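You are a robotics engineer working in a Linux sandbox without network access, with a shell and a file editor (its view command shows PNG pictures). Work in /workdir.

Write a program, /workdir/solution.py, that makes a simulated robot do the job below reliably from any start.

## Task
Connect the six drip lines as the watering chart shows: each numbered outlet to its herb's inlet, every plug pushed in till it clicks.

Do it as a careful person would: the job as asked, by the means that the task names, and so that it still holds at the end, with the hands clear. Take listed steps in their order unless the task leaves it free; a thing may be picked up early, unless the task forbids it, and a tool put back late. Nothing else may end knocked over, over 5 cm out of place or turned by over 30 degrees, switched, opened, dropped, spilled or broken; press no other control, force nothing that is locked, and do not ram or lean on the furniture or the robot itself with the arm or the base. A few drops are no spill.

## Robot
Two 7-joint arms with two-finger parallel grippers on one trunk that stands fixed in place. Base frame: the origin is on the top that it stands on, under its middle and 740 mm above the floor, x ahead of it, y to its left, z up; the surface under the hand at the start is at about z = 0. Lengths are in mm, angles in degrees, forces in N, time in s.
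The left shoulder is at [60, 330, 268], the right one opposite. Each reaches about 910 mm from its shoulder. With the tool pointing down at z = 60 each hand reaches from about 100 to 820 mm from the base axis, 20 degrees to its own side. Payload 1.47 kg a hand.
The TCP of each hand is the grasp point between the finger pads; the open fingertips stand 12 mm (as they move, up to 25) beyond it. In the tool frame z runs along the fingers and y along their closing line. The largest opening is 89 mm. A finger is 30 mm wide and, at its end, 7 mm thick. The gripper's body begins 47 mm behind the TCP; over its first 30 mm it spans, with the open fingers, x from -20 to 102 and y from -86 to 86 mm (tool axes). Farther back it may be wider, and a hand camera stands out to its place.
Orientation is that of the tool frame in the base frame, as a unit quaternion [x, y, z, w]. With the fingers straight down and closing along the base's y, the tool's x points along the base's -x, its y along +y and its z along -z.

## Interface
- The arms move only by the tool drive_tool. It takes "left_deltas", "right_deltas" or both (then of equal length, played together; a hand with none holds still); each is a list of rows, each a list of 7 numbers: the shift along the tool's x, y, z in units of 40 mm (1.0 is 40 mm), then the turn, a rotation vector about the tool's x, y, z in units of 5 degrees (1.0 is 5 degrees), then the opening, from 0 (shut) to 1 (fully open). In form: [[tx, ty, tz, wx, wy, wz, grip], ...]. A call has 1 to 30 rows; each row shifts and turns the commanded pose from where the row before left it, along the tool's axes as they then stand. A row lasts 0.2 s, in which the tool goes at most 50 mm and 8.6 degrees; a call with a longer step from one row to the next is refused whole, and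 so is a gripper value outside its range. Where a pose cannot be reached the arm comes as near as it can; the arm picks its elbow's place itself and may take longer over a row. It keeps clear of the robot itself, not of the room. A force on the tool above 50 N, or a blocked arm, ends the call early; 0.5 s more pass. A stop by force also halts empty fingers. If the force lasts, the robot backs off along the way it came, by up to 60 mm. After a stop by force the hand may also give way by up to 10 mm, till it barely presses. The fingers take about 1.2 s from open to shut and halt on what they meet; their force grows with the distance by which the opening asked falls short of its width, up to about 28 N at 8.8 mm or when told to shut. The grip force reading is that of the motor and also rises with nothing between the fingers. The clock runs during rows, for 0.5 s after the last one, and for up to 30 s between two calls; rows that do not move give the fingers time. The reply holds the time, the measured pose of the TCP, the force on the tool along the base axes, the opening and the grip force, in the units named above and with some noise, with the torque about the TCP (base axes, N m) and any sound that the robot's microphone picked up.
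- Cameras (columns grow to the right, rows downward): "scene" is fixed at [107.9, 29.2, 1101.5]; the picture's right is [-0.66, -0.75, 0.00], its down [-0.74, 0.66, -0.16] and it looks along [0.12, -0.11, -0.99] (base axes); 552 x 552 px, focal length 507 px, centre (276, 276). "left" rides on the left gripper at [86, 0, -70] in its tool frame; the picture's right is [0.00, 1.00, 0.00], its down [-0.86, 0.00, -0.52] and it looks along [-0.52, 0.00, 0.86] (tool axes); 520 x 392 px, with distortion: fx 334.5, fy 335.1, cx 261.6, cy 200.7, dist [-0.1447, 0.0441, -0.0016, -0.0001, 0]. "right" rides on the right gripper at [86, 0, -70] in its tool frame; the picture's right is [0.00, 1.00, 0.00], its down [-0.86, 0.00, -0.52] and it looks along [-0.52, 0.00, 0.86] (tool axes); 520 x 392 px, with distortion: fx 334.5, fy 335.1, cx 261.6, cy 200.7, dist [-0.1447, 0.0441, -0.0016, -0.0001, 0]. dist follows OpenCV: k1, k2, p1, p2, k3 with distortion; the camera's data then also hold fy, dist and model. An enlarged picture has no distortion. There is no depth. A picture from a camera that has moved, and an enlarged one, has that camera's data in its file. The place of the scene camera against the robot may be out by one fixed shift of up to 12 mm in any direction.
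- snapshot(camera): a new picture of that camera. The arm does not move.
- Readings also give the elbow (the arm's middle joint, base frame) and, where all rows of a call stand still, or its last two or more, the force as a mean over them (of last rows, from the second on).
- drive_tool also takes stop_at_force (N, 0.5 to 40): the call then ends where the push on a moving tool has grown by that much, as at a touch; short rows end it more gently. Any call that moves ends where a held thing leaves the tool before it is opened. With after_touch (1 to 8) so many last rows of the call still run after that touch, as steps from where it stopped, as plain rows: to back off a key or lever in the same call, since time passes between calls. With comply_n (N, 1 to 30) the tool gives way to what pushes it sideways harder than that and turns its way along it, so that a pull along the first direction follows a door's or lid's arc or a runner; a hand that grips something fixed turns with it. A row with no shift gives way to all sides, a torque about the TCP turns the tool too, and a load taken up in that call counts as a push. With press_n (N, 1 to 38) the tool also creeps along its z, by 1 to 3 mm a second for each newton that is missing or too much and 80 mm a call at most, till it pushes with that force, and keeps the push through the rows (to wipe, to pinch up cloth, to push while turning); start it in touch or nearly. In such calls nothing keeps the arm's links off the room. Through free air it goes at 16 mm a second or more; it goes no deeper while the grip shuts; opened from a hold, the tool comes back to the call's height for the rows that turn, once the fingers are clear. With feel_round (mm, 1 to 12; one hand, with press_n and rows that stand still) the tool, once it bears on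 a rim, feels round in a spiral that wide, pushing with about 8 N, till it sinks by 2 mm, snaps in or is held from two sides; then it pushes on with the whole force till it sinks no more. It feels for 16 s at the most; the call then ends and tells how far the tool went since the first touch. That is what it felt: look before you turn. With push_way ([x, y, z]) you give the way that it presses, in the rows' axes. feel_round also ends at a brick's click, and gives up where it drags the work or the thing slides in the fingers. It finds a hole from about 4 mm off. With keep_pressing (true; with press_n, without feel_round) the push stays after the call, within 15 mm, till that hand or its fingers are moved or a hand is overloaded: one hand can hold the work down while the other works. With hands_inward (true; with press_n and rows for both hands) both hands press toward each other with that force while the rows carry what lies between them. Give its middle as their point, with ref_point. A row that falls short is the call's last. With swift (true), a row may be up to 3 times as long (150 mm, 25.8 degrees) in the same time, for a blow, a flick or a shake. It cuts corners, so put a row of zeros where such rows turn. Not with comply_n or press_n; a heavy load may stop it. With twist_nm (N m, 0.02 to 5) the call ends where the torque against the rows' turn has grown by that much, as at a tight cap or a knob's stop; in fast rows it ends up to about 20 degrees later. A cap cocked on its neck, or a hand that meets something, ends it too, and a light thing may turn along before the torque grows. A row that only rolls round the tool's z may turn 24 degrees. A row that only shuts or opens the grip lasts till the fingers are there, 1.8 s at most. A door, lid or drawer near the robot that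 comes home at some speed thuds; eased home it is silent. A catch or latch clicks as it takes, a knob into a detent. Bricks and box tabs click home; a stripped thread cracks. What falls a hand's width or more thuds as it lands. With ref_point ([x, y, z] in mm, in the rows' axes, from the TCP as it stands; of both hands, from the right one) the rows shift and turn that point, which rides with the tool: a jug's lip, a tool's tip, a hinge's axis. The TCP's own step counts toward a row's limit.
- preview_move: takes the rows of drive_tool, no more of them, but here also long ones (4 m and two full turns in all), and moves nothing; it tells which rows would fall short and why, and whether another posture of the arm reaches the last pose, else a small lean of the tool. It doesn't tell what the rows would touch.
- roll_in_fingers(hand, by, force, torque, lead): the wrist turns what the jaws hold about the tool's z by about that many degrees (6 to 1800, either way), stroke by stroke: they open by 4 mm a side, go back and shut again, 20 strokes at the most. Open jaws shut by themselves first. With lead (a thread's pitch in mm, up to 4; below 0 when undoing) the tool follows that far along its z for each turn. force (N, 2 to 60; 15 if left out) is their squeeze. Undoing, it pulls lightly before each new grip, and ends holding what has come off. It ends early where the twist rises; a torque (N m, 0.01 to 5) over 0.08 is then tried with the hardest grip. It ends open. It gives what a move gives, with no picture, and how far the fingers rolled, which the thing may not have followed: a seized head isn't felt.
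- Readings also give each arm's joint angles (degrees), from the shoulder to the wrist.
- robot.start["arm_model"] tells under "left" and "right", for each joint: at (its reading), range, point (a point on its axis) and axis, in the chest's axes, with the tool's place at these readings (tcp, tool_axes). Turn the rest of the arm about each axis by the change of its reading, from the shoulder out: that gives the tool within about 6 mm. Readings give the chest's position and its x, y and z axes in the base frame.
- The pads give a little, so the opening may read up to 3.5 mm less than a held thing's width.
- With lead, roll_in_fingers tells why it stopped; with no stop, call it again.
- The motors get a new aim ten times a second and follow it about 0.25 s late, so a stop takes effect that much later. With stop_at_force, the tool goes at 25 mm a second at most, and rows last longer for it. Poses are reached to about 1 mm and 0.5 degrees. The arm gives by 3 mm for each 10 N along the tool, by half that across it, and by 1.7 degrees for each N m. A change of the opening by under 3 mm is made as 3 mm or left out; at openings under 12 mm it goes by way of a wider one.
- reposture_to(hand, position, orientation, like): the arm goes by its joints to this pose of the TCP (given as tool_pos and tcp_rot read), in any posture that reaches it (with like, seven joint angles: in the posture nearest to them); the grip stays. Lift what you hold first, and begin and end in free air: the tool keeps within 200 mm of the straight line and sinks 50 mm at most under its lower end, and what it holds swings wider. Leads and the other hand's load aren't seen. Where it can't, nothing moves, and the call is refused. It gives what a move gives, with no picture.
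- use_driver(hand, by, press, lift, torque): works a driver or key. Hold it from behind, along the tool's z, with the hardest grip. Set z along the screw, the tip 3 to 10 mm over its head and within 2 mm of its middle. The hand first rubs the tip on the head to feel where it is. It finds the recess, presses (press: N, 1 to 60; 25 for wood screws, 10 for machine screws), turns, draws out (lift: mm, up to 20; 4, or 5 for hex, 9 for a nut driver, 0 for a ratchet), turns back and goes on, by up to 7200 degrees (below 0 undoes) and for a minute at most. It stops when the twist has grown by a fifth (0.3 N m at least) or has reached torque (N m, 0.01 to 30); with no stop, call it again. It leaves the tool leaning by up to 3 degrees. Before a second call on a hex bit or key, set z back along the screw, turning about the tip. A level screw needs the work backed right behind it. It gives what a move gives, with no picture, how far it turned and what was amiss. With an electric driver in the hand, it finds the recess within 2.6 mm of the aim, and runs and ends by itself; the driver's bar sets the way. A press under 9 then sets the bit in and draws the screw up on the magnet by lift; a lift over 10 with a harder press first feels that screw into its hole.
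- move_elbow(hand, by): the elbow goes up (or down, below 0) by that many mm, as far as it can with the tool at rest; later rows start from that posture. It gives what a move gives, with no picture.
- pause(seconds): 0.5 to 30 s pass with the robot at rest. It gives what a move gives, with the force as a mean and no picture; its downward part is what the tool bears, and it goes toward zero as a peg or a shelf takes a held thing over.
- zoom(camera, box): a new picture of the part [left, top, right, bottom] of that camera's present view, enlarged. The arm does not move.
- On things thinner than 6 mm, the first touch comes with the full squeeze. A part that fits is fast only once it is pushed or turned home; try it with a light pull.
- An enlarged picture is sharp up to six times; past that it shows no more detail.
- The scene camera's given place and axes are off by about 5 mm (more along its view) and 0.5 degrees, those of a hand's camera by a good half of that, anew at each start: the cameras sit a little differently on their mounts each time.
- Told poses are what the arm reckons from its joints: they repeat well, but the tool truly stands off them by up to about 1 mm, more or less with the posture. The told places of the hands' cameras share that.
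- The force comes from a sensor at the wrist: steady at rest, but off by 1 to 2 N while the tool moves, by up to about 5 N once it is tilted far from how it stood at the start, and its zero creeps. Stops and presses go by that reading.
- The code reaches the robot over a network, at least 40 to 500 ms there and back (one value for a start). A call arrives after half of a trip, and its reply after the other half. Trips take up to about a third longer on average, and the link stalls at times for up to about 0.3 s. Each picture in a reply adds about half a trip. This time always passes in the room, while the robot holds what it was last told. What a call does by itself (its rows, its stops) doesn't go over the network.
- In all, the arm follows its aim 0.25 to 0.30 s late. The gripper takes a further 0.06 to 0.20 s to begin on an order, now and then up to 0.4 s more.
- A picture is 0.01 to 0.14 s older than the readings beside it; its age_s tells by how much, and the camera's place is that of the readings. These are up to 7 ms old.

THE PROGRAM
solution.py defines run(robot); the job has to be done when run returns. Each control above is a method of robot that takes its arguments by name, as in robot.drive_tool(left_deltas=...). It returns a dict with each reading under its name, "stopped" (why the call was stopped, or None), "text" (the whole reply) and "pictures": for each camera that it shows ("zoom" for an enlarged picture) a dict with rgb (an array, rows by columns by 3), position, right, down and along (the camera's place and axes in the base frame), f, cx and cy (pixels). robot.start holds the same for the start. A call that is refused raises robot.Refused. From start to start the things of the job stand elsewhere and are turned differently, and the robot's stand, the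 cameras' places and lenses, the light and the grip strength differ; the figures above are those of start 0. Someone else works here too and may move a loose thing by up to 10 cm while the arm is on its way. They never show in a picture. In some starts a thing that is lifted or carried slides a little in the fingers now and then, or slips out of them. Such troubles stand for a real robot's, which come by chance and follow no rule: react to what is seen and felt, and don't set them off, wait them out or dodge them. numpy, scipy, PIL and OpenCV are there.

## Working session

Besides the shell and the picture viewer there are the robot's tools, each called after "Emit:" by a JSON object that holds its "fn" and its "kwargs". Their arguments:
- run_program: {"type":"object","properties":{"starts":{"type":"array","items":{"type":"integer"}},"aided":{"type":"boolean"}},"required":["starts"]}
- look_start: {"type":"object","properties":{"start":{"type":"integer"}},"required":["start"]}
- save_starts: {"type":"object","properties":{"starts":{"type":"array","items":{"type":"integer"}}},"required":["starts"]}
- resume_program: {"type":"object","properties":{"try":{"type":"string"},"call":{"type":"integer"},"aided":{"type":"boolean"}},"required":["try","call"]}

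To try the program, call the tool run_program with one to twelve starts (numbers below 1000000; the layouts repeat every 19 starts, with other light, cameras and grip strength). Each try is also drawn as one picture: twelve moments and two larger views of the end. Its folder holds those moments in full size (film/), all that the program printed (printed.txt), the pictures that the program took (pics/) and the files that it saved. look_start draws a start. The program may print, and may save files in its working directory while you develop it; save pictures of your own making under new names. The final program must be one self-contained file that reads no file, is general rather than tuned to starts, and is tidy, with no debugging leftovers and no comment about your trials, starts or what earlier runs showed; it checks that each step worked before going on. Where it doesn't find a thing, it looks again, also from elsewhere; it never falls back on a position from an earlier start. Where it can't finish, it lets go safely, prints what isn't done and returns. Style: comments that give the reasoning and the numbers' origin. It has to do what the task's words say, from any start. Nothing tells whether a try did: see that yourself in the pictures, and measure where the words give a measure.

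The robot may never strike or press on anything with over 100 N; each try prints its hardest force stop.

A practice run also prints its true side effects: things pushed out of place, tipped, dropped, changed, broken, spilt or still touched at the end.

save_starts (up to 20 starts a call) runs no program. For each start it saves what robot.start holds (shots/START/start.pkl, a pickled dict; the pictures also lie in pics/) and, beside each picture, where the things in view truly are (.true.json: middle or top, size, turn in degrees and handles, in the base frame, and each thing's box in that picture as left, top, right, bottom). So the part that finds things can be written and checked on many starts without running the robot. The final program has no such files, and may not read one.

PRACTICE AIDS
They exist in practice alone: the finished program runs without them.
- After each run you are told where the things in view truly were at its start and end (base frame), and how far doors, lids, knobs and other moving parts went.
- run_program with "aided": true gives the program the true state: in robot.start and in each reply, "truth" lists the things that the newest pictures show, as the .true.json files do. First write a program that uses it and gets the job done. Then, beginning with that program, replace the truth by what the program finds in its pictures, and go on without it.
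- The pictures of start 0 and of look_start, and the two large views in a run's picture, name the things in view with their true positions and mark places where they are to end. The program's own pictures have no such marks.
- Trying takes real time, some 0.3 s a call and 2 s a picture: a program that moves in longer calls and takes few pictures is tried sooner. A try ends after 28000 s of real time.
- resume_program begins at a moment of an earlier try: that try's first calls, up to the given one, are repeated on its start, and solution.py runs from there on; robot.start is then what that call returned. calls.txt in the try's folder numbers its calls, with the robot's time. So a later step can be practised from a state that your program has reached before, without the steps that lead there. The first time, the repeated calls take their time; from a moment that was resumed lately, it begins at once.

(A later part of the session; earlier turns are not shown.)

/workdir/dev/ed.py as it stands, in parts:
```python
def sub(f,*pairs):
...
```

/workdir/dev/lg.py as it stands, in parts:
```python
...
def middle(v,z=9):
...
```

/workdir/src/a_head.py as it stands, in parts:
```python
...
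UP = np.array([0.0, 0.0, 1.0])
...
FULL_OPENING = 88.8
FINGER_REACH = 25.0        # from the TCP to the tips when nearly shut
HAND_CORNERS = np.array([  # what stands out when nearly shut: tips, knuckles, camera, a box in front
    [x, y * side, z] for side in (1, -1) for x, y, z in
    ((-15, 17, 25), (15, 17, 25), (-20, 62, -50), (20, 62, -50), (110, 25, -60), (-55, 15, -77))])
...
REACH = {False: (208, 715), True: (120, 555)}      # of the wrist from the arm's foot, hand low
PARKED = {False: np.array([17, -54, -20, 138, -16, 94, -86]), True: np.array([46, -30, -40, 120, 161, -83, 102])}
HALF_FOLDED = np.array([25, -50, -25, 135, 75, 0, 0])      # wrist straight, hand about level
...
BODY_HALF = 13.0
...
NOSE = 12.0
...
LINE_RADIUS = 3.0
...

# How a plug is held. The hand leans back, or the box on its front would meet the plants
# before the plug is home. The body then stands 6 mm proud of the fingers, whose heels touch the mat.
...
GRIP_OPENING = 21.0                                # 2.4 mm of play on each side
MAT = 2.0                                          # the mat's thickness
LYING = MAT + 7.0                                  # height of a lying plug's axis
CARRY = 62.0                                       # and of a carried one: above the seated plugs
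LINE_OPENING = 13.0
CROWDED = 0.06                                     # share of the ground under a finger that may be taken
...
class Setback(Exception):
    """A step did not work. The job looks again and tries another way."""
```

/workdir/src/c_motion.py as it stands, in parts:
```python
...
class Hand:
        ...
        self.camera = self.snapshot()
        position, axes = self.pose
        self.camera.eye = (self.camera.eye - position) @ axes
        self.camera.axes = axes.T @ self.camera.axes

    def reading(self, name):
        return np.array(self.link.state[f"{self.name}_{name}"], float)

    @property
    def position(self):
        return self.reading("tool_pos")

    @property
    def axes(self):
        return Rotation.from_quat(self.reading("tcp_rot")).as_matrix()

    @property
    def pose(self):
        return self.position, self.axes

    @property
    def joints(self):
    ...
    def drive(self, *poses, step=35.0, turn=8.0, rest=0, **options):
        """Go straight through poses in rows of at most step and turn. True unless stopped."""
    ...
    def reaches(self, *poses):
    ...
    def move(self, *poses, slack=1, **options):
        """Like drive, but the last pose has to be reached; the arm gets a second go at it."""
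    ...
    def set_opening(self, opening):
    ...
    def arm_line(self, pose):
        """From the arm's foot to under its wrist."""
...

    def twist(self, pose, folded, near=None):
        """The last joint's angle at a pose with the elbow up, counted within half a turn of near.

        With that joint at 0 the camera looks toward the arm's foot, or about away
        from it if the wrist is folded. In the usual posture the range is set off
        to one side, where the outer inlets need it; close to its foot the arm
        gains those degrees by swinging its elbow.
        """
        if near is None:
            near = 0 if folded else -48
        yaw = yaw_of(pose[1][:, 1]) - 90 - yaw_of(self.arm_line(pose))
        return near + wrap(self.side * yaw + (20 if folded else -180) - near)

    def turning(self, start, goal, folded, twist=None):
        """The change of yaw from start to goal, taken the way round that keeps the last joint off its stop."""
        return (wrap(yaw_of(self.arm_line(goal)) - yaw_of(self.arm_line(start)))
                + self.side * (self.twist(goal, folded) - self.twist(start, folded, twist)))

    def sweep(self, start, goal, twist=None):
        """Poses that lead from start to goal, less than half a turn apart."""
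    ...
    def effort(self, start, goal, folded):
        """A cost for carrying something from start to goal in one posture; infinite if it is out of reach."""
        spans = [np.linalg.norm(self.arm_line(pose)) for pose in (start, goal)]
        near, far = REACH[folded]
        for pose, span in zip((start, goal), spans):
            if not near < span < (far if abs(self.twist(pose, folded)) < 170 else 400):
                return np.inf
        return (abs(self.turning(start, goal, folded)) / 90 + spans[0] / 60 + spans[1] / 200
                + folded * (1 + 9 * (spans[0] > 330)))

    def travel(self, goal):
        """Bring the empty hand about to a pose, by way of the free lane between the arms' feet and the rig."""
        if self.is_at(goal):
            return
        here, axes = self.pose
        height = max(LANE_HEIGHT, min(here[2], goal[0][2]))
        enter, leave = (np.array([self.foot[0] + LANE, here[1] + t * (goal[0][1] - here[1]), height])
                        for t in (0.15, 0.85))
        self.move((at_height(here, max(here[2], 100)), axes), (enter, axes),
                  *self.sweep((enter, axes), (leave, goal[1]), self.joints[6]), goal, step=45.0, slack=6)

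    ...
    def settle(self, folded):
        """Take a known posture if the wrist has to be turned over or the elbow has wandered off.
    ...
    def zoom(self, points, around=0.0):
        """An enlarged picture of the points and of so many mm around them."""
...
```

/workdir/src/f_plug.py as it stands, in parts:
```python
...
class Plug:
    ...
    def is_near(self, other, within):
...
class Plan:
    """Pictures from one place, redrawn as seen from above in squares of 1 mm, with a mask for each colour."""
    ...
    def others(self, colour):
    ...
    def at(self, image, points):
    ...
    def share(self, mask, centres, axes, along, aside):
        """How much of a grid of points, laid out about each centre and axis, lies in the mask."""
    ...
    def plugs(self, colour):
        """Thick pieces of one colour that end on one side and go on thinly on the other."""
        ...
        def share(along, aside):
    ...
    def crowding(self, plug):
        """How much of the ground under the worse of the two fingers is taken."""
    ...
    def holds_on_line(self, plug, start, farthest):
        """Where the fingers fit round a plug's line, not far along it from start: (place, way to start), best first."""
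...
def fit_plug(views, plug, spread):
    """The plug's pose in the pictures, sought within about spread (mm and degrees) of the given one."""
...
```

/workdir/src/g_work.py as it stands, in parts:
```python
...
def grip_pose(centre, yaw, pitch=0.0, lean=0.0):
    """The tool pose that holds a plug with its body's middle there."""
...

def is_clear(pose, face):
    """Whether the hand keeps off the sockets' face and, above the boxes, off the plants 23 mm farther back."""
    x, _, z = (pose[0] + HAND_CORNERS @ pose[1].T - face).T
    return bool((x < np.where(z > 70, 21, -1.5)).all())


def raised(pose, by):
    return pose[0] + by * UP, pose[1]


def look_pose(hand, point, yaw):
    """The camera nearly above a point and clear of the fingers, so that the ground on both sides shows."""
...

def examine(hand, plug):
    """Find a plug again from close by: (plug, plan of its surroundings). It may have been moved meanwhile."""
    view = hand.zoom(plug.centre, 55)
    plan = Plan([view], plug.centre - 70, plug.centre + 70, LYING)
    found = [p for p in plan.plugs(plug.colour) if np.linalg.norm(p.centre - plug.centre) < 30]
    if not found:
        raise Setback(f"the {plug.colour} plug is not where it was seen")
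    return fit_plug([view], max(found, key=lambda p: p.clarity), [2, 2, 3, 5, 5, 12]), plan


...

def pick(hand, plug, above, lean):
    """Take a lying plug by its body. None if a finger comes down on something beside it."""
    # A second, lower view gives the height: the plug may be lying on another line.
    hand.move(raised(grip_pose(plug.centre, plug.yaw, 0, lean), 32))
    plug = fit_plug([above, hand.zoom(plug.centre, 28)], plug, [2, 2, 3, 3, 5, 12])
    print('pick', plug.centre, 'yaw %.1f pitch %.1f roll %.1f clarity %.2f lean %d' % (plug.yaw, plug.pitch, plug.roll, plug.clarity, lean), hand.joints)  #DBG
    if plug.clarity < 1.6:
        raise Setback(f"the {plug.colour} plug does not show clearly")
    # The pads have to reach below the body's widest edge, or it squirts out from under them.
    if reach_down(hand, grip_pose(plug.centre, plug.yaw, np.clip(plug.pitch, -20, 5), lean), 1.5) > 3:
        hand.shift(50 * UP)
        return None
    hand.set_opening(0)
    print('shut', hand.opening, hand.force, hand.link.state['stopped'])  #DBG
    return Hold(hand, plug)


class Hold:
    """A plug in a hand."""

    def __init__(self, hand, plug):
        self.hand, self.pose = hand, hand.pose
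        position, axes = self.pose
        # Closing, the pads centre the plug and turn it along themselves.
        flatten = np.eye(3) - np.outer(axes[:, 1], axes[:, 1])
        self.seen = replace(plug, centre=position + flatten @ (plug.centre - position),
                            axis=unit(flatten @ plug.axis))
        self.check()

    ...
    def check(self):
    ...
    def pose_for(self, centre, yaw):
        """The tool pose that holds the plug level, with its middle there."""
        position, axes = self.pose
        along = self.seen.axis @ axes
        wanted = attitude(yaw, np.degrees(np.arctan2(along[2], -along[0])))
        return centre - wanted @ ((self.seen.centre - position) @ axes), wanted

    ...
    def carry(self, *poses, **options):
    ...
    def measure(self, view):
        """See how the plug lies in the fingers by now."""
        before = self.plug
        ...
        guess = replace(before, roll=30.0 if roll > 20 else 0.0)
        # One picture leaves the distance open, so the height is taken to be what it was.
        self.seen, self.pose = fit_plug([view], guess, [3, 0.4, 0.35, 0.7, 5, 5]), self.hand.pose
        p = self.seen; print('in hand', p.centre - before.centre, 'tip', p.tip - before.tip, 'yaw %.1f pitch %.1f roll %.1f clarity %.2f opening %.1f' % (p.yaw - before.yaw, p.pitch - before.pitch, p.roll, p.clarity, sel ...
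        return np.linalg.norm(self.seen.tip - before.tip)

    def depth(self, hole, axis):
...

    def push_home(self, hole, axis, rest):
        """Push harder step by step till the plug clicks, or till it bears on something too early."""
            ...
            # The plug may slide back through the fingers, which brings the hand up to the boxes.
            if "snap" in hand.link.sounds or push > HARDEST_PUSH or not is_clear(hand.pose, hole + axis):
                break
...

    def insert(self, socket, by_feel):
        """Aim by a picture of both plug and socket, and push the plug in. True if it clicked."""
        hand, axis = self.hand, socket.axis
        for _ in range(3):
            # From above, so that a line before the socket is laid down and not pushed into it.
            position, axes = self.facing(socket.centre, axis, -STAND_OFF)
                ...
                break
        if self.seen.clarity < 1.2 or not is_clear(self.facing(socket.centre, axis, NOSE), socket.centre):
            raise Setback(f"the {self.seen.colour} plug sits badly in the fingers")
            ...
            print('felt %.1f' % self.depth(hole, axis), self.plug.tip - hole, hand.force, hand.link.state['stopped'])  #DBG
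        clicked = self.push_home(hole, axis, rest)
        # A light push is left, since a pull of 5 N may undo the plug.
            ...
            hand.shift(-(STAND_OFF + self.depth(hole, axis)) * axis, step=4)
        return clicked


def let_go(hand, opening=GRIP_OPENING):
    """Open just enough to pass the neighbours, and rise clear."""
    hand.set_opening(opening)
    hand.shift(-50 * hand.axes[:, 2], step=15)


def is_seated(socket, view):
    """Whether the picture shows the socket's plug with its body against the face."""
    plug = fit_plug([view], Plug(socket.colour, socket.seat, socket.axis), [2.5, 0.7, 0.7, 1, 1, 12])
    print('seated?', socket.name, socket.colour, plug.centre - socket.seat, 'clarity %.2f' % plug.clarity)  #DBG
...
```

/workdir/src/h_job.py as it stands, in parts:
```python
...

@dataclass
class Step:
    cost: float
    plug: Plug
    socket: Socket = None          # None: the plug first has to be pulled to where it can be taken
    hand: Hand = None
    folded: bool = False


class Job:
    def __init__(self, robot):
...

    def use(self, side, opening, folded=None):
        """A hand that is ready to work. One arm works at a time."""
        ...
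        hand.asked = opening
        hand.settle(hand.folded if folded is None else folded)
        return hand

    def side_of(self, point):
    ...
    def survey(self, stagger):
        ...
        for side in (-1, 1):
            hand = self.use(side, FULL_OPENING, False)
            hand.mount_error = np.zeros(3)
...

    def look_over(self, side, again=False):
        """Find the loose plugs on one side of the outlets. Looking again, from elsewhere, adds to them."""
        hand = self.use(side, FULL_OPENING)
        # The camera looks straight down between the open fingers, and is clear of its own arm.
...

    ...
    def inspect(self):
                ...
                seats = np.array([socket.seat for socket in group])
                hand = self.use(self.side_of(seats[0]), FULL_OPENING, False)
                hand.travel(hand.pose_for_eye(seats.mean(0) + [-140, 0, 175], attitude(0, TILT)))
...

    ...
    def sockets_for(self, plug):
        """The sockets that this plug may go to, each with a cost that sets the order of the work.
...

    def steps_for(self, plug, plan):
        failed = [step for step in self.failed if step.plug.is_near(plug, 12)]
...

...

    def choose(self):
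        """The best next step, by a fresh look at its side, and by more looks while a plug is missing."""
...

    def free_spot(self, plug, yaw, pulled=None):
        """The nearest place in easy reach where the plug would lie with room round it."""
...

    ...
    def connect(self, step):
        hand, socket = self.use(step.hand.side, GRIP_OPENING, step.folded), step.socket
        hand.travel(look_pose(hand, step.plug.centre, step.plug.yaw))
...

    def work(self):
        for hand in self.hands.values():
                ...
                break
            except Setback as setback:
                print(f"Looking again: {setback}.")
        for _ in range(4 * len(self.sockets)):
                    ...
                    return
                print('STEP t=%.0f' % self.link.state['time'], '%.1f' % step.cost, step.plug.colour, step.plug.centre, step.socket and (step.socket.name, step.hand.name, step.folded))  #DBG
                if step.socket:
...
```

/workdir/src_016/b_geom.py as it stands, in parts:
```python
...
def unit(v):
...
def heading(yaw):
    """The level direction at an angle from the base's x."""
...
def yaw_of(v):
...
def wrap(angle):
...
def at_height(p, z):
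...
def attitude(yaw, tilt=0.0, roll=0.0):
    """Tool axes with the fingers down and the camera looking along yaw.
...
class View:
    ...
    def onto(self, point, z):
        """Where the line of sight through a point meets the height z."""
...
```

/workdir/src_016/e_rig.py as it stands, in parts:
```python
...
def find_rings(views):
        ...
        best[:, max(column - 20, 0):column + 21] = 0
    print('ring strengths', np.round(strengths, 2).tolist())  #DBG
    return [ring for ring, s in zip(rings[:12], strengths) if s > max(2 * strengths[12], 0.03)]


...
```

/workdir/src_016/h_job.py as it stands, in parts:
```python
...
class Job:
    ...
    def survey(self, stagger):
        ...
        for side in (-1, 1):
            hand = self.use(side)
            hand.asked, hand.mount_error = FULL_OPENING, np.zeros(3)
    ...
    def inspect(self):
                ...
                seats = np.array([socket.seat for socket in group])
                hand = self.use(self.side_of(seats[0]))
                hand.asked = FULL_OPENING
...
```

View /workdir/pics/a.png

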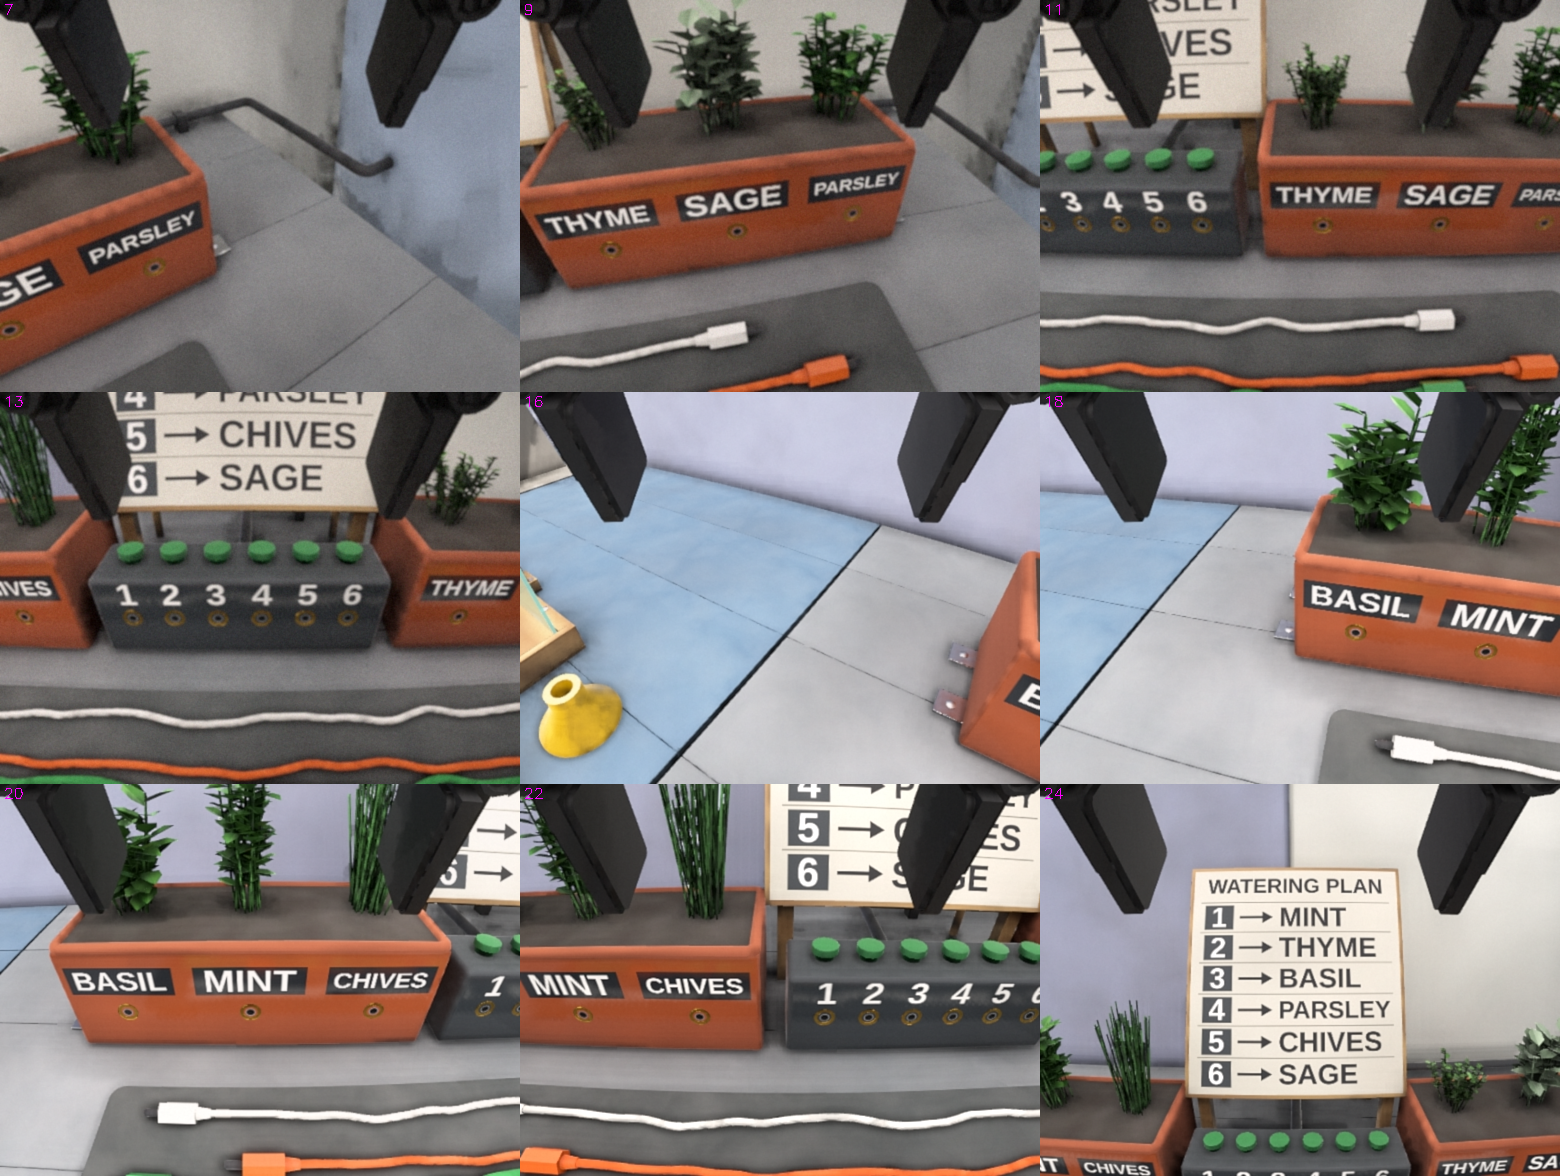

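```bash
cd /workdir && grep -E "^\[(49[0-9]|5[0-7][0-9]|36[0-9]|37[0-9]|38[0-9])\]" runs/017_start1/printed.txt | grep -vE "   push|hop" | cut -c1-280; python3 dev/calls.py 017_start6 262 277 | cut -c1-220; python3 dev/plans.py 017_start1 4 0.55 150 700
```

```text
[360] loose 1 y(263,196|96 0.97 0.00) g(219,-1|119 0.95 0.31)
[360] STEP t=540 197.3 blue [ 201. -222.    9.] ('inlet 5 from the left', 'right', False)
[361] settle right False [ 56.5 -37.8 -52.1 117.  151.2 -88.5 101.8] [   8.8 -481.1  519.1]
[370] close [ 201.7 -222.9    9.8] yaw -92.4 pitch 0.5 roll -0.1 clarity 2.98 crowding 0.00
[373] pick [ 201.8 -223.1    9.3] yaw -92.4 pitch 0.5 roll -0.1 clarity 3.16 lean 0 [ 57.2 -36.9 -14.7 177.1 -21.   48.9 -26.3]
[375]    down 0.2 [ 0.  -0.1  0.5] True
[376] short 0.2 [-0.4  0.   0.9] [-0.1  0.  -0.1]
[377] shut 15.9 [0.  0.5 0.1] None
[381] in hand [-9.  -0.6  0.6] tip [-9.2 -1.5 -2.4] yaw -2.1 pitch -6.9 roll 26.4 clarity 2.39 opening 14.1
[383] in hand [ 1.2  0.1 -0.9] tip [ 1.1 -0.4  1.2] yaw -1.0 pitch 4.7 roll 28.4 clarity 2.73 opening 14.1
[385] Trying again: the blue plug sits badly in the fingers.
[493] heard snap
[495] clicked True depth 14.5 [14.5 -0.5 -1.5] [-3.9  1.2 -2.9]
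[498] seated? inlet 1 from the left yellow [ 0.5 -0.5  0.6] clarity 3.53
[502] loose -1 
[506] loose 1 g(237,12|48 0.88 0.17)
[506] STEP t=779 242.7 green [237.  12.   9.] ('inlet 6 from the left', 'right', False)
[509] close [236.1  13.8  11.5] yaw 48.6 pitch -0.8 roll -24.7 clarity 2.70 crowding 0.16
[513]    down 0.3 [-0.3 -0.4  0.6] True
[514] short 0.3 [0.5 0.3 1.4] [-0.1  0.  -0.2]
[515] pinched [198. -31.   5.] [198.4 -30.8  28.3] 4.4
[515] shift [ 8.9 64.2  0. ] length 59 drawn [-24.7 -34.    0. ]
[522] loose 1 g(234,77|56 0.97 0.56)
[522] STEP t=820 242.8 green [234.  77.   9.] ('inlet 6 from the left', 'right', False)
[525] close [233.1  79.   12.4] yaw 54.2 pitch 1.4 roll -28.3 clarity 2.93 crowding 0.52
[530]    down 0.3 [-0.3 -0.1  0.9] True
[531] short 0.3 [0.5 0.  1.3] [-0.3  0.   0.5]
[532] pinched [184.   6.   5.] [184.5   6.   28.2] 4.8
[532] shift [ -16.1 -153.     0. ] length 88 drawn [-11.4 -35.2   0. ]
[538] loose 1 
[542] loose -1 g(133,-74|104 0.96 0.00)
[542] STEP t=870 230.6 green [133. -74.   9.] ('inlet 6 from the left', 'right', False)
[545] close [131.4 -74.9   7.7] yaw 104.1 pitch 0.1 roll -0.2 clarity 2.24 crowding 0.00
[546] right hand would fall short: row 3 (row 3: joint 4, 7 at its end (1 is at the shoulder); short by 355.0 mm and 88.0 degrees; another posture of the arm reaches the last pose) [ 56.4 -29.3  22.5 163.4  18.3  42.8 139. ]
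[547] right hand would fall short: row 3 (row 3: joint 4, 7 at its end (1 is at the shoulder); short by 333.0 mm and 83.0 degrees; another posture of the arm reaches the last pose) [ 56.4 -29.3  22.5 163.4  18.3  42.8 139. ]
[548] right hand would fall short: row 3 (row 3: joint 4, 7 at its end (1 is at the shoulder); short by 299.0 mm and 74.0 degrees; another posture of the arm reaches the last pose) [ 56.4 -29.3  22.5 163.4  18.3  42.8 139. ]
[548] Trying again: the right arm cannot bring the green plug to its socket.
[552] loose -1 g(132,-74|104 0.95 0.00)
[552] STEP t=890 250.7 green [132. -74.   9.] ('inlet 6 from the left', 'right', True)
[552] settle right True [ 56.2 -75.4 -42.4 125.8 -16.2 102.8 -60.9] [ -63.1 -577.1  379.1]
[563] close [131.3 -74.5   7. ] yaw 104.1 pitch 0.4 roll -0.6 clarity 2.39 crowding 0.00
[566] pick [131.3 -74.6   7. ] yaw 104.1 pitch 0.1 roll -0.3 clarity 2.50 lean 0 [155.7 -18.  -76.7 151.6 149.  -26.4   0.8]
[568]    down 0.1 [ 0.2 -0.5  0.4] True
[569] short 0.1 [0.4 0.1 1.2] [ 0.  -0.2 -0.4]
[570] shut 15.2 [-1.9 -0.7  5.7] None
[574] in hand [1.9 0.6 0.4] tip [1.9 1.4 0.6] yaw 1.8 pitch 0.4 roll -12.5 clarity 1.99 opening 15.2
[574] ring [-1.1 -0.   0.9] clarity 2.04 [ 94.7 -33.7 -99.9 135.9 125.7 -40.   33.9]
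[576] entered 4.0 [4.  0.2 0.9] [-2.7  1.1  0.5] False
262 zoom  
263 drive left 2 t399.3 [202.1 238.2  48.3] yaw 89 [ 75   0 -27 155 167 -32 148] F [ 0.5 -0.2 -0.8] op 20.5  
264 drive left 9 t402.1 [202.2 238.   29.5] yaw 89 [ 74   5 -27 155 170 -28 144] F [ 0.7 -0.4 -0.2] op 20.5  stopped in row 9 (left hand): the force on the tool changed by as much as was asked; the commanded pose now li
265 drive left 1 t402.9 [202.3 238.2  30.5] yaw 89 [ 74   5 -27 155 170 -28 145] F [ 0.3 -0.3 -0.8] op 20.5  
266 drive left 1 t404.2 [202.4 237.7  32.6] yaw 89 [ 74   4 -27 155 170 -29 145] F [ 0.6 -0.1  6.1] op 15.6  
267 drive left 3 t405.2 [202.5 237.9  70. ] yaw 89 [ 74  -4 -26 155 166 -37 149] F [ 0.4 -0.6 -0.7] op 0.0  stopped in row 3 (left hand): the held thing left the tool; the commanded pose is now the measured one
268 drive left 1 t406.5 [202.3 238.1  69.5] yaw 89 [ 74  -4 -26 155 166 -37 149] F [ 0.2 -0.2 -0.9] op 20.7  
269 drive left 4 t407.9 [202.  229.5 119. ] yaw 89 [ 74 -12 -23 152 165 -48 151] F [ 0.2 -0.2 -0.8] op 20.7  
270 drive left 15 t412.6 [290.3 358.2 385.7] yaw 90 [ 71 -47 -54 109 172 -89 112] F [ 0.1 -0.2 -0.9] op 88.8  
271 zoom  
272 zoom  
273 drive left 8 t415.7 [278.9 441.7 331.8] yaw 90 [ 62 -41 -50 120 150 -90 110] F [ 0.  -0.1 -0.9] op 88.8  
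274 drive right 30 t421.4 [300.8 -16.  200.4] yaw 17 [176 -52 -87 108 127 -81  85] F [ 0.4 -0.5 -0.4] op 21.2  
275 drive right 3 t422.3 [302.2 -15.1 200.5] yaw 17 [176 -52 -87 107 127 -81  85] F [ 0.3 -0.6  0.1] op 21.2  
276 drive right 9 t423.2 [302.8 -13.7 200.5] yaw 17 [175 -52 -87 108 126 -81  85] F [ 0.2 -0.6  0.3] op 21.2  
277 drive right 21 t429.2 [ 289.  -278.4  385.4] yaw -90 [ 86 -53 -46 114 166 -83 135] F [-0.1 -0.9  0.5] op 88.8  
```

View /workdir/pics/a.png

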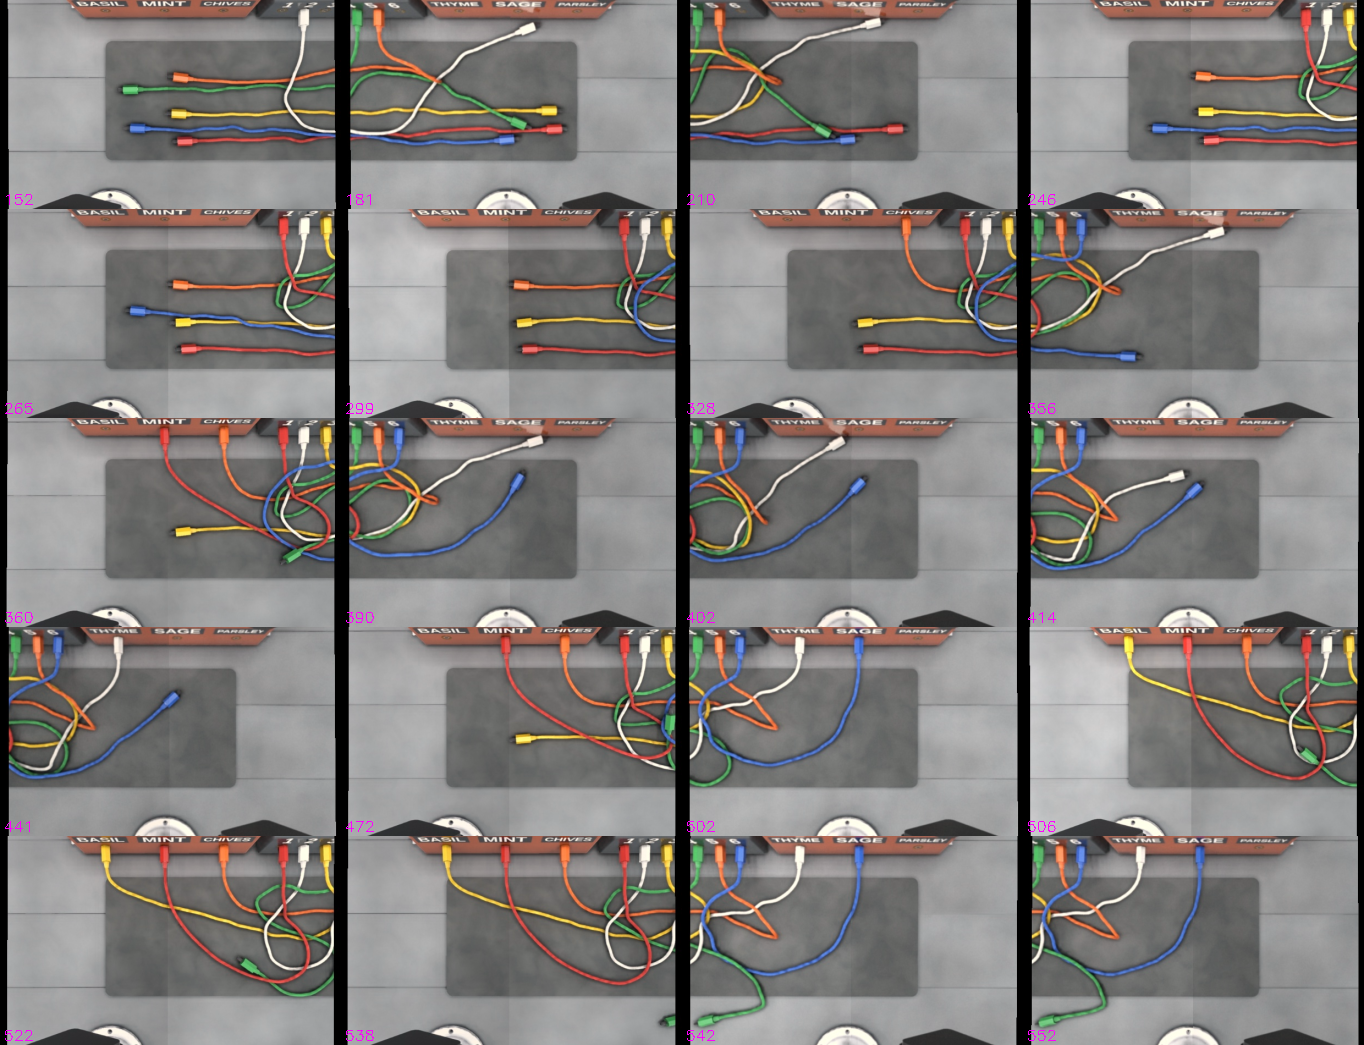

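```bash
cd /workdir && cp -r src src_017 && cat > /tmp/e.py <<'EOF'
exec(open('/workdir/dev/ed.py').read())
sub('a_head.py',
('# How a plug is held.','GRIP_OPENING'),
'''# How a plug is held. The hand leans back, or the box on its front would meet the plants before
# the plug is home. It leans no more than that, since the fingers' heels stand on the mat and
# their pads must still reach below the body's widest edge. The body stands 8 mm proud of them.
TILT = 7.0
GRIP_BACK, GRIP_UP = 13.0, 20.0                    # from the body's middle to the TCP
''')
sub('c_motion.py',
('    def twist(','    def turning'),
'''    def twist(self, pose, folded, near=None):
        """The last joint's angle at a pose with the elbow up, counted within half a turn of near.

        With that joint at 0 the camera looks toward the arm's foot, or about away
        from it if the wrist is folded.
        """
        near = MID_TWIST[folded] if near is None else near
        yaw = yaw_of(pose[1][:, 1]) - 90 - yaw_of(self.arm_line(pose))
        return near + wrap(self.side * yaw + (20 if folded else -180) - near)

''',
('        near, far = REACH[folded]','    def travel'),
'''        twists = [self.twist(pose, folded) for pose in (start, goal)]
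        near, far = REACH[folded]
        if not all(near < span < (far if abs(twist) < 170 else 400) for span, twist in zip(spans, twists)):
            return np.inf
        # Looking at the start takes some more twist, and the hand must keep off the arm's own foot.
        outline = start[0] + HAND_CORNERS @ start[1].T - self.foot
        if abs(twists[0] - MID_TWIST[folded]) > 162 or np.linalg.norm(outline[:, :2], axis=1).min() < 72:
            return np.inf
        return abs(self.turning(start, goal, folded)) / 90 + spans[0] / 60 + spans[1] / 200 + folded

''')
sub('a_head.py','''PARKED = {''','''# The middle of the last joint's working range. The outer inlets need it past its stop at -175
# degrees; within 400 mm of its foot the arm makes up for that by swinging its elbow.
MID_TWIST = {False: -48, True: 0}
PARKED = {''')
sub('e_rig.py','max(2 * strengths[12], 0.03)','max(1.2 * strengths[12], 0.03)',
'np.round(strengths, 2).tolist()','np.round(np.float64(strengths), 2).tolist()')
sub('g_work.py',
('def is_clear(','def raised'),
'''def is_clear(pose, face, plants=23):
    """Whether the hand keeps off the sockets' face and, above the boxes, off the plants so much farther back."""
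    x, _, z = (pose[0] + HAND_CORNERS @ pose[1].T - face).T
    return bool((x < np.where(z > 70, plants, -1)).all())


''',
('def examine(','class Hold'),
'''def examine(hand, plug, overview):
    """Find a plug again from close by, as it may lie up on other lines or have been moved: (plug, view)."""
    view = hand.zoom(plug.centre, 60)
    found = []
    for z in LYING + np.arange(0, 50, 10):
        expected = overview.onto(plug.centre, z)
        for seen in Plan([view], expected - 70, expected + 70, z).plugs(plug.colour):
            off = np.linalg.norm(seen.centre - expected)
            if off < 30:
                found.append((seen.clarity - off / 200 - z / 400, seen))
    if not found:
        raise Setback(f"the {plug.colour} plug is not where it was seen")
    return fit_plug([view], max(found, key=lambda entry: entry[0])[1], [2, 2, 3, 5, 6, 12]), view


def reach_down(hand, grip):
    """Set the open fingers firmly down at a grip. False if they land on something above it."""
    hand.move(raised(grip, 18), step=10)
    # The moving arm's own sway can pass for a touch, so an early stop gets a second go.
    for _ in range(2):
        hand.drive(raised(grip, -3), step=2.5, stop_at_force=4)
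        print('   down', hand.position - grip[0], hand.force, bool(hand.link.state['stopped']))  #DBG
        if hand.position[2] < grip[0][2] + 2.5:
            # About 6 N, or a plug that rolls as it is squeezed would lift the hand off itself.
            hand.shift(-2 * UP)
            return True
    hand.shift(50 * UP)
    return False


def pick(hand, plug, above, lean):
    """Take a lying plug by its body. None if a finger comes down on something beside it."""
    # A second, lower view gives the height: the plug may be lying on another line.
    hand.move(raised(grip_pose(plug.centre, plug.yaw, 0, lean), 32))
    plug = fit_plug([above, hand.zoom(plug.centre, 28)], plug, [2, 2, 3, 3, 5, 12])
    print('pick', plug.centre, 'yaw %.1f pitch %.1f roll %.1f clarity %.2f lean %d' % (plug.yaw, plug.pitch, plug.roll, plug.clarity, lean), hand.joints, TRUE(hand, plug))  #DBG
    if plug.clarity < 1.6:
        raise Setback(f"the {plug.colour} plug does not show clearly")
    if not reach_down(hand, grip_pose(plug.centre, plug.yaw, np.clip(plug.pitch, -20, 8), lean)):
        return None
    hand.set_opening(0)
    print('shut', hand.opening, hand.force, hand.position[2], hand.link.state['stopped'])  #DBG
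    return Hold(hand, plug)


''',
'''        self.hand, self.pose = hand, hand.pose
        position''','''        self.hand, self.pose = hand, hand.pose
        self.origin = self.pose
        position''',
'wanted = attitude(yaw, np.degrees','wanted = attitude(yaw - np.degrees(np.arcsin(along[1])), np.degrees',
'[3, 0.4, 0.35, 0.7, 5, 5]','[3, 0.4, 0.35, 1, 5, 5]',
'p.clarity, self.hand.opening))','p.clarity, self.hand.opening), TRUE(self.hand, p))',
'''    def push_home(self, hole, axis, rest):''','''    def push_home(self, hole, axis, rest, plants):''',
'not is_clear(hand.pose, hole + axis)','not is_clear(hand.pose, hole + axis, plants)',
'''        hand, axis = self.hand, socket.axis
        for _ in range(3):''','''        hand, axis = self.hand, socket.axis
        plants = 50 if socket.is_outlet else 23
        for _ in range(3):''',
'self.facing(socket.centre, axis, NOSE), socket.centre)','self.facing(socket.centre, axis, NOSE), socket.centre, plants)',
'self.push_home(hole, axis, rest)','self.push_home(hole, axis, rest, plants)',
'''        return clicked


def let_go''','''        return clicked

    def lay_down(self, pose):
        """Put the plug down with the tool at that pose, or on the way there if its line holds it back."""
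        hand = self.hand
        hand.drive(raised(hand.pose, max(pose[0][2] + 50 - hand.position[2], 0)),
                   *hand.sweep(raised(hand.pose, 20), raised(pose, 50)), step=10, stop_at_force=5)
        hand.drive((at_height(hand.position, pose[0][2]), hand.axes), step=4, stop_at_force=4)
        let_go(hand)


def let_go''',
'''def let_go(hand, opening=GRIP_OPENING):''','''def let_go(hand):''',
'hand.set_opening(opening)\n    hand.shift','hand.set_opening(max(hand.opening + 5, GRIP_OPENING) if hand.asked < 10 else hand.asked)\n    hand.shift',
)
sub('h_job.py',
('@dataclass\nclass Step','class Job'),
'''@dataclass
class Step:
    plug: Plug
    socket: Socket
    action: str                    # "connect"; or first "shift", "shift backward" or "pull" it to a better place
    hand: Hand = None
    folded: bool = False


''',
'def use(self, side, opening, folded=None)','def use(self, side, opening=FULL_OPENING, folded=False)',
'hand.settle(hand.folded if folded is None else folded)','hand.settle(folded)',
'self.use(side, FULL_OPENING, False)','self.use(side)',
'self.use(side, FULL_OPENING)','self.use(side)',
'self.use(self.side_of(seats[0]), FULL_OPENING, False)','self.use(self.side_of(seats[0]))',
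('    def steps_for(','    def choose'),
'''    def arms_for(self, start, goal):
        """The ways to carry something from one tool pose to another, as (effort, hand, folded), easiest first."""
        ways = []
        for hand, folded in itertools.product(self.hands.values(), (False, True)):
            # A wrist is folded only near its foot. It then stands 130 mm out beyond
            # the hand, where the tallest plant must not be.
            if folded and (np.linalg.norm(hand.arm_line(start)) > 330 or start[0][0] > self.middle[0] - 130):
                continue
            effort = hand.effort(start, goal, folded)
            if effort < np.inf and is_clear(start, self.middle - 4 * heading(0)):
                ways.append((effort, hand, folded))
        return sorted(ways, key=lambda way: way[0])

    def steps_for(self, plug, plan):
        """What could be done with a plug, as (cost, step). What has gone wrong before costs more."""
        failed = [step for step in self.failed if step.plug.is_near(plug, 12)]
        crowded = plan.crowding(plug) > CROWDED
        # A plug that has got in front of the outlets goes first, before more lines bury it.
        astray = abs(plug.centre[1] - self.middle[1]) < 180 and plug.clarity > 0.75
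        cost = 12 * crowded - 90 * astray + 300 * max(0.75 - plug.clarity, 0) + 3 * len(failed) ** 2
        grip, backward = (grip_pose(plug.centre, plug.yaw + turn) for turn in (0, 180))
        for order, socket in self.sockets_for(plug):
            options = [(20, Step(plug, socket, "pull"))]
            for action, extra, start, goal in (("connect", 0, grip, grip_pose(socket.seat, socket.yaw)),
                                               ("shift", 15 + 30 * crowded, grip, grip),
                                               ("shift backward", 15 + 10 * crowded, backward, backward)):
                options += [(extra + effort / 10, Step(plug, socket, action, hand, folded))
                            for effort, hand, folded in self.arms_for(start, goal)]
            for extra, step in options:
                alike = [old for old in failed if old.action == step.action]
                same = [old for old in alike if (old.hand, old.folded) == (step.hand, step.folded)]
                yield cost + order + extra + 10 * len(alike) + len(same), step

    def best_step(self):
        options = [option for side, plan in self.plans.items() for plug in self.loose[side]
                   for option in self.steps_for(plug, plan)]
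        return min(options, key=lambda option: option[0])[1] if options else None

''',
('    def free_spot(','    def work('),
'''    def free_spot(self, step, pulled=None):
        """A near place where the plug would lie with room round it, and from where an arm can plug it in."""
        plug, plan = step.plug, self.plan_of(step.plug)
        spots = plan.points[::6, ::6][plan.seen[::6, ::6]]
        x, y, _ = (spots - self.middle).T
        spots = spots[(x > -235) & (x < -80) & (np.abs(y) < 520)]
        shifts = (spots - plug.centre) * [1, 1, 0]
        lengths = np.linalg.norm(shifts, axis=1)
        # The line behind the plug should not come to lie on another plug or line either.
        taken = plan.share(plan.others(plug.colour), spots, heading(plug.yaw),
                           [-90, -75, -60, -48, *range(-36, 29, 4)], range(-24, 25, 4))
        cost = (lengths + np.linalg.norm(spots - step.socket.centre, axis=1) / 3) / 100 + 30 * taken + (lengths < 45)
        if pulled is not None:
            cost += 2 * np.maximum(0.7 - unit(shifts) @ pulled, 0)
        goal = grip_pose(step.socket.seat, step.socket.yaw)
        for spot in spots[np.argsort(cost)]:
            # Let go, the plug swings as its line wills.
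            if all(self.arms_for(grip_pose(spot, plug.yaw + swing), goal) for swing in (0, 15, -15)):
                return spot
        raise Setback("there is no free place on the mat")

    def plan_of(self, plug):
        return self.plans[1 if plug in self.loose[1] else -1]

    # ---- doing

    def pull(self, step):
        """Take the line as near to its plug as the fingers fit, and bring the plug to a free place."""
        plug, plan = step.plug, self.plan_of(step.plug)

        def pinch(place, way):
            return at_height(place, MAT + FINGER_REACH), attitude(yaw_of(way))

        for (place, way), facing in itertools.product(plan.holds_on_line(plug, plug.centre, 200), (1, -1)):
            arms = self.arms_for(pinch(place, facing * way), pinch(place, facing * way))
            if arms:
                break
        else:
            raise Setback(f"the fingers fit nowhere round the {plug.colour} line")
        _, hand, folded = arms[0]
        self.use(hand.side, LINE_OPENING, folded).travel(look_pose(hand, place, yaw_of(facing * way)))
        close = Plan([hand.zoom(place, 55)], place - 60, place + 60, MAT + LINE_RADIUS)
        holds = [(spot, along * np.sign(along @ way)) for spot, along in close.holds_on_line(plug, place, 30)]
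        holds = [(spot, along) for spot, along in holds if is_clear(pinch(spot, facing * along), self.middle)]
        if not holds or not reach_down(hand, pinch(holds[0][0], facing * holds[0][1])):
            raise Setback(f"the fingers do not fit round the {plug.colour} line")
        place, way = holds[0]
        hand.set_opening(LINE_RADIUS)
        print('pinched', place, hand.position, hand.opening)  #DBG
        if not LINE_RADIUS < hand.opening < 3.2 * LINE_RADIUS:
            raise Setback(f"the {plug.colour} line is not in the fingers")
        # A short end is stiff and goes where the hand goes; a long one can only be pulled.
        length = np.linalg.norm(place - plug.centre)
        shift = at_height(self.free_spot(step, -way if length > 65 else None) - plug.centre, 0)
        # The plug is first drawn out backward from under whatever lies across it.
        ahead = np.arange(0, min(length, 65) + BODY_HALF + NOSE)
        covered = ahead[plan.at(plan.others(plug.colour), plug.tip - ahead[::-1, None] * plug.axis) > 0.5]
        start = hand.position
        drawn, goal = (start - way * (covered.max() + 12 if len(covered) else 0), hand.axes), (start + shift, hand.axes)
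        print('shift', shift, 'length %.0f' % length, 'drawn', drawn[0] - hand.position)  #DBG
        if not hand.drive(raised(hand.pose, 8), raised(drawn, 8), raised(drawn, 35), raised(goal, 35),
                          raised(goal, 4), step=10, stop_at_force=5):
            # A taut line would stay caught on the fingers.
            hand.shift(20 * unit(start - hand.position), step=5, stop_at_force=10)
        let_go(hand)

    def approach(self, step, turn=0):
        """Bring the step's hand over its plug and look at that closely: (plug, view)."""
        hand = self.use(step.hand.side, GRIP_OPENING, step.folded)
        hand.travel(look_pose(hand, step.plug.centre, step.plug.yaw + turn))
        plug, view = examine(hand, step.plug, self.plan_of(step.plug).view)
        print('close', plug.centre, 'yaw %.1f pitch %.1f roll %.1f clarity %.2f' % (plug.yaw, plug.pitch, plug.roll, plug.clarity), TRUE(hand, plug))  #DBG
        if not is_clear(grip_pose(plug.centre, plug.yaw + turn), self.middle):
            raise Setback(f"the {plug.colour} plug lies too close to the boxes")
        return replace(plug, axis=-plug.axis, roll=-plug.roll) if turn else plug, view

    def shift(self, step):
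        """Take a plug that cannot be plugged in from where it lies, and lay it in a better place."""
        plug, view = self.approach(step, 180 * (step.action == "shift backward"))
        goal = grip_pose(self.free_spot(step), plug.yaw)
        hold = pick(step.hand, plug, view, [goal])
        if not hold:
            return self.pull(step)
        hold.lay_down(goal)

    def connect(self, step):
        hand, socket = step.hand, step.socket
        plug, view = self.approach(step)
        # The plug is turned on its way to a place before the socket where the hand has room.
        staging = at_height(socket.seat - 70 * socket.axis, CARRY), socket.yaw
        hold = pick(hand, plug, view, [grip_pose(*staging), grip_pose(socket.centre, socket.yaw)])
        if not hold:
            return self.pull(step)
        try:
            # A line that is plugged in at its other end must not be tugged: 5 N may pull a plug out.
            guard = {"stop_at_force": 4} if socket.partner.colour else {}
            hold.carry(raised(hand.pose, CARRY - hold.plug.centre[2]))
            hold.carry(*hand.sweep(hand.pose, hold.pose_for(*staging)), **guard)
            if not any(hold.insert(socket, by_feel) for by_feel in (False, False, True)):
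                raise Setback(f"the {plug.colour} plug did not click into {socket.name}")
        except Setback:
            # Back the way it came, which leaves the lines in their order.
            hold.check()
            if hold.depth(socket.centre, socket.axis) > -40:
                hold.carry(hold.pose_for(*staging))
            hold.lay_down(hold.origin)
            raise
        socket.colour = plug.colour
        let_go(hand)
        if not is_seated(socket, hand.zoom(socket.seat, 30)):
            socket.colour = None
            raise Setback(f"the {plug.colour} plug did not stay in {socket.name}")

    def recover(self):
        """After a setback: hands open and up, whatever they were doing."""
        for hand in self.hands.values():
            if hand.position[2] < 70 or hand.asked < 10:
                let_go(hand)

''',
("                print('STEP","            except Setback as setback:\n                print(f\"Trying"),
'''                print('STEP t=%.0f' % self.link.state['time'], step.action.replace(' ', '_'), step.plug.colour, step.plug.centre, (step.socket.name, step.hand and step.hand.name, step.folded))  #DBG
                {"connect": self.connect, "pull": self.pull}.get(step.action, self.shift)(step)
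''')
sub('g_work.py',
'''def pick(hand, plug, above, lean):
    """Take a lying plug by its body. None if a finger comes down on something beside it."""
''','''def pick(hand, plug, above, onward):
    """Take a plug by its body, to go on through those poses. None if a finger lands on something beside it."""
    # Close to an arm's foot the hand has to lean away from it.
    for lean in np.sign(plug.axis[1]) * np.array([0, 3, 6]):
        grip = grip_pose(plug.centre, plug.yaw, 0, lean)
        if hand.reaches(grip, raised(grip, CARRY), *onward):
            break
    else:
        raise Setback(f"the {hand.name} arm cannot take the {plug.colour} plug where it has to go")
''')
sub('e_rig.py','''    @property
    def seat(self):''','''    @property
    def yaw(self):
        return yaw_of(self.axis)

    @property
    def seat(self):''')
EOF
python3 /tmp/e.py && cat >> dev/rec.py <<'EOF'
def TRUE(hand, p):
    t = [t for t in hand.link.robot.last.get('truth', []) if t['name'] == p.colour + ' plug']
    t = min(t, key=lambda t: np.linalg.norm(t['centre'] - p.centre), default=None)
    return 'true %s tilt %s' % (t['centre'] - p.centre - p.axis, t.get('tilt')) if t and np.linalg.norm(t['centre'] - p.centre) < 60 else ''
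EOF
sed -i '/^PUSH/d' dev/rec.py; sh dev/build.sh; cat dev/lint.py
```

```text
undefined set() set()
unused set()
long [] lines 1400
# crude check: names and attributes that are used but defined nowhere, and definitions never used
import ast,glob,builtins,re,numpy as np,cv2,itertools,contextlib
from scipy import ndimage
from scipy.spatial.transform import Rotation
src=''.join(l for f in sorted(glob.glob('/workdir/src/*.py')) for l in open(f) if not l.rstrip().endswith('#DBG'))
t=ast.parse(src); d=set(); u=set(); au=set()
for n in ast.walk(t):
    if isinstance(n,(ast.FunctionDef,ast.ClassDef)): d.add(n.name)
    elif isinstance(n,ast.Name): (u if isinstance(n.ctx,ast.Load) else d).add(n.id)
    elif isinstance(n,ast.arg): d.add(n.arg)
    elif isinstance(n,ast.alias): d.add(n.asname or n.name)
    elif isinstance(n,ast.ExceptHandler) and n.name: d.add(n.name)
    elif isinstance(n,ast.Attribute): (au if isinstance(n.ctx,ast.Load) else d).add(n.attr)
known=set().union(*[dir(o) for o in (np,np.ndarray,np.linalg,np.random,np.random.default_rng(),cv2,itertools,contextlib,ndimage,Rotation,str,list,dict,set)])
print('undefined',u-d-set(dir(builtins)),au-d-known-{'Refused'}); print('unused',d-u-au-{'_','run','__init__'})
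print('long',[i+1 for i,l in enumerate(src.split('\n')) if len(l)>120],'lines',src.count('\n'))
```

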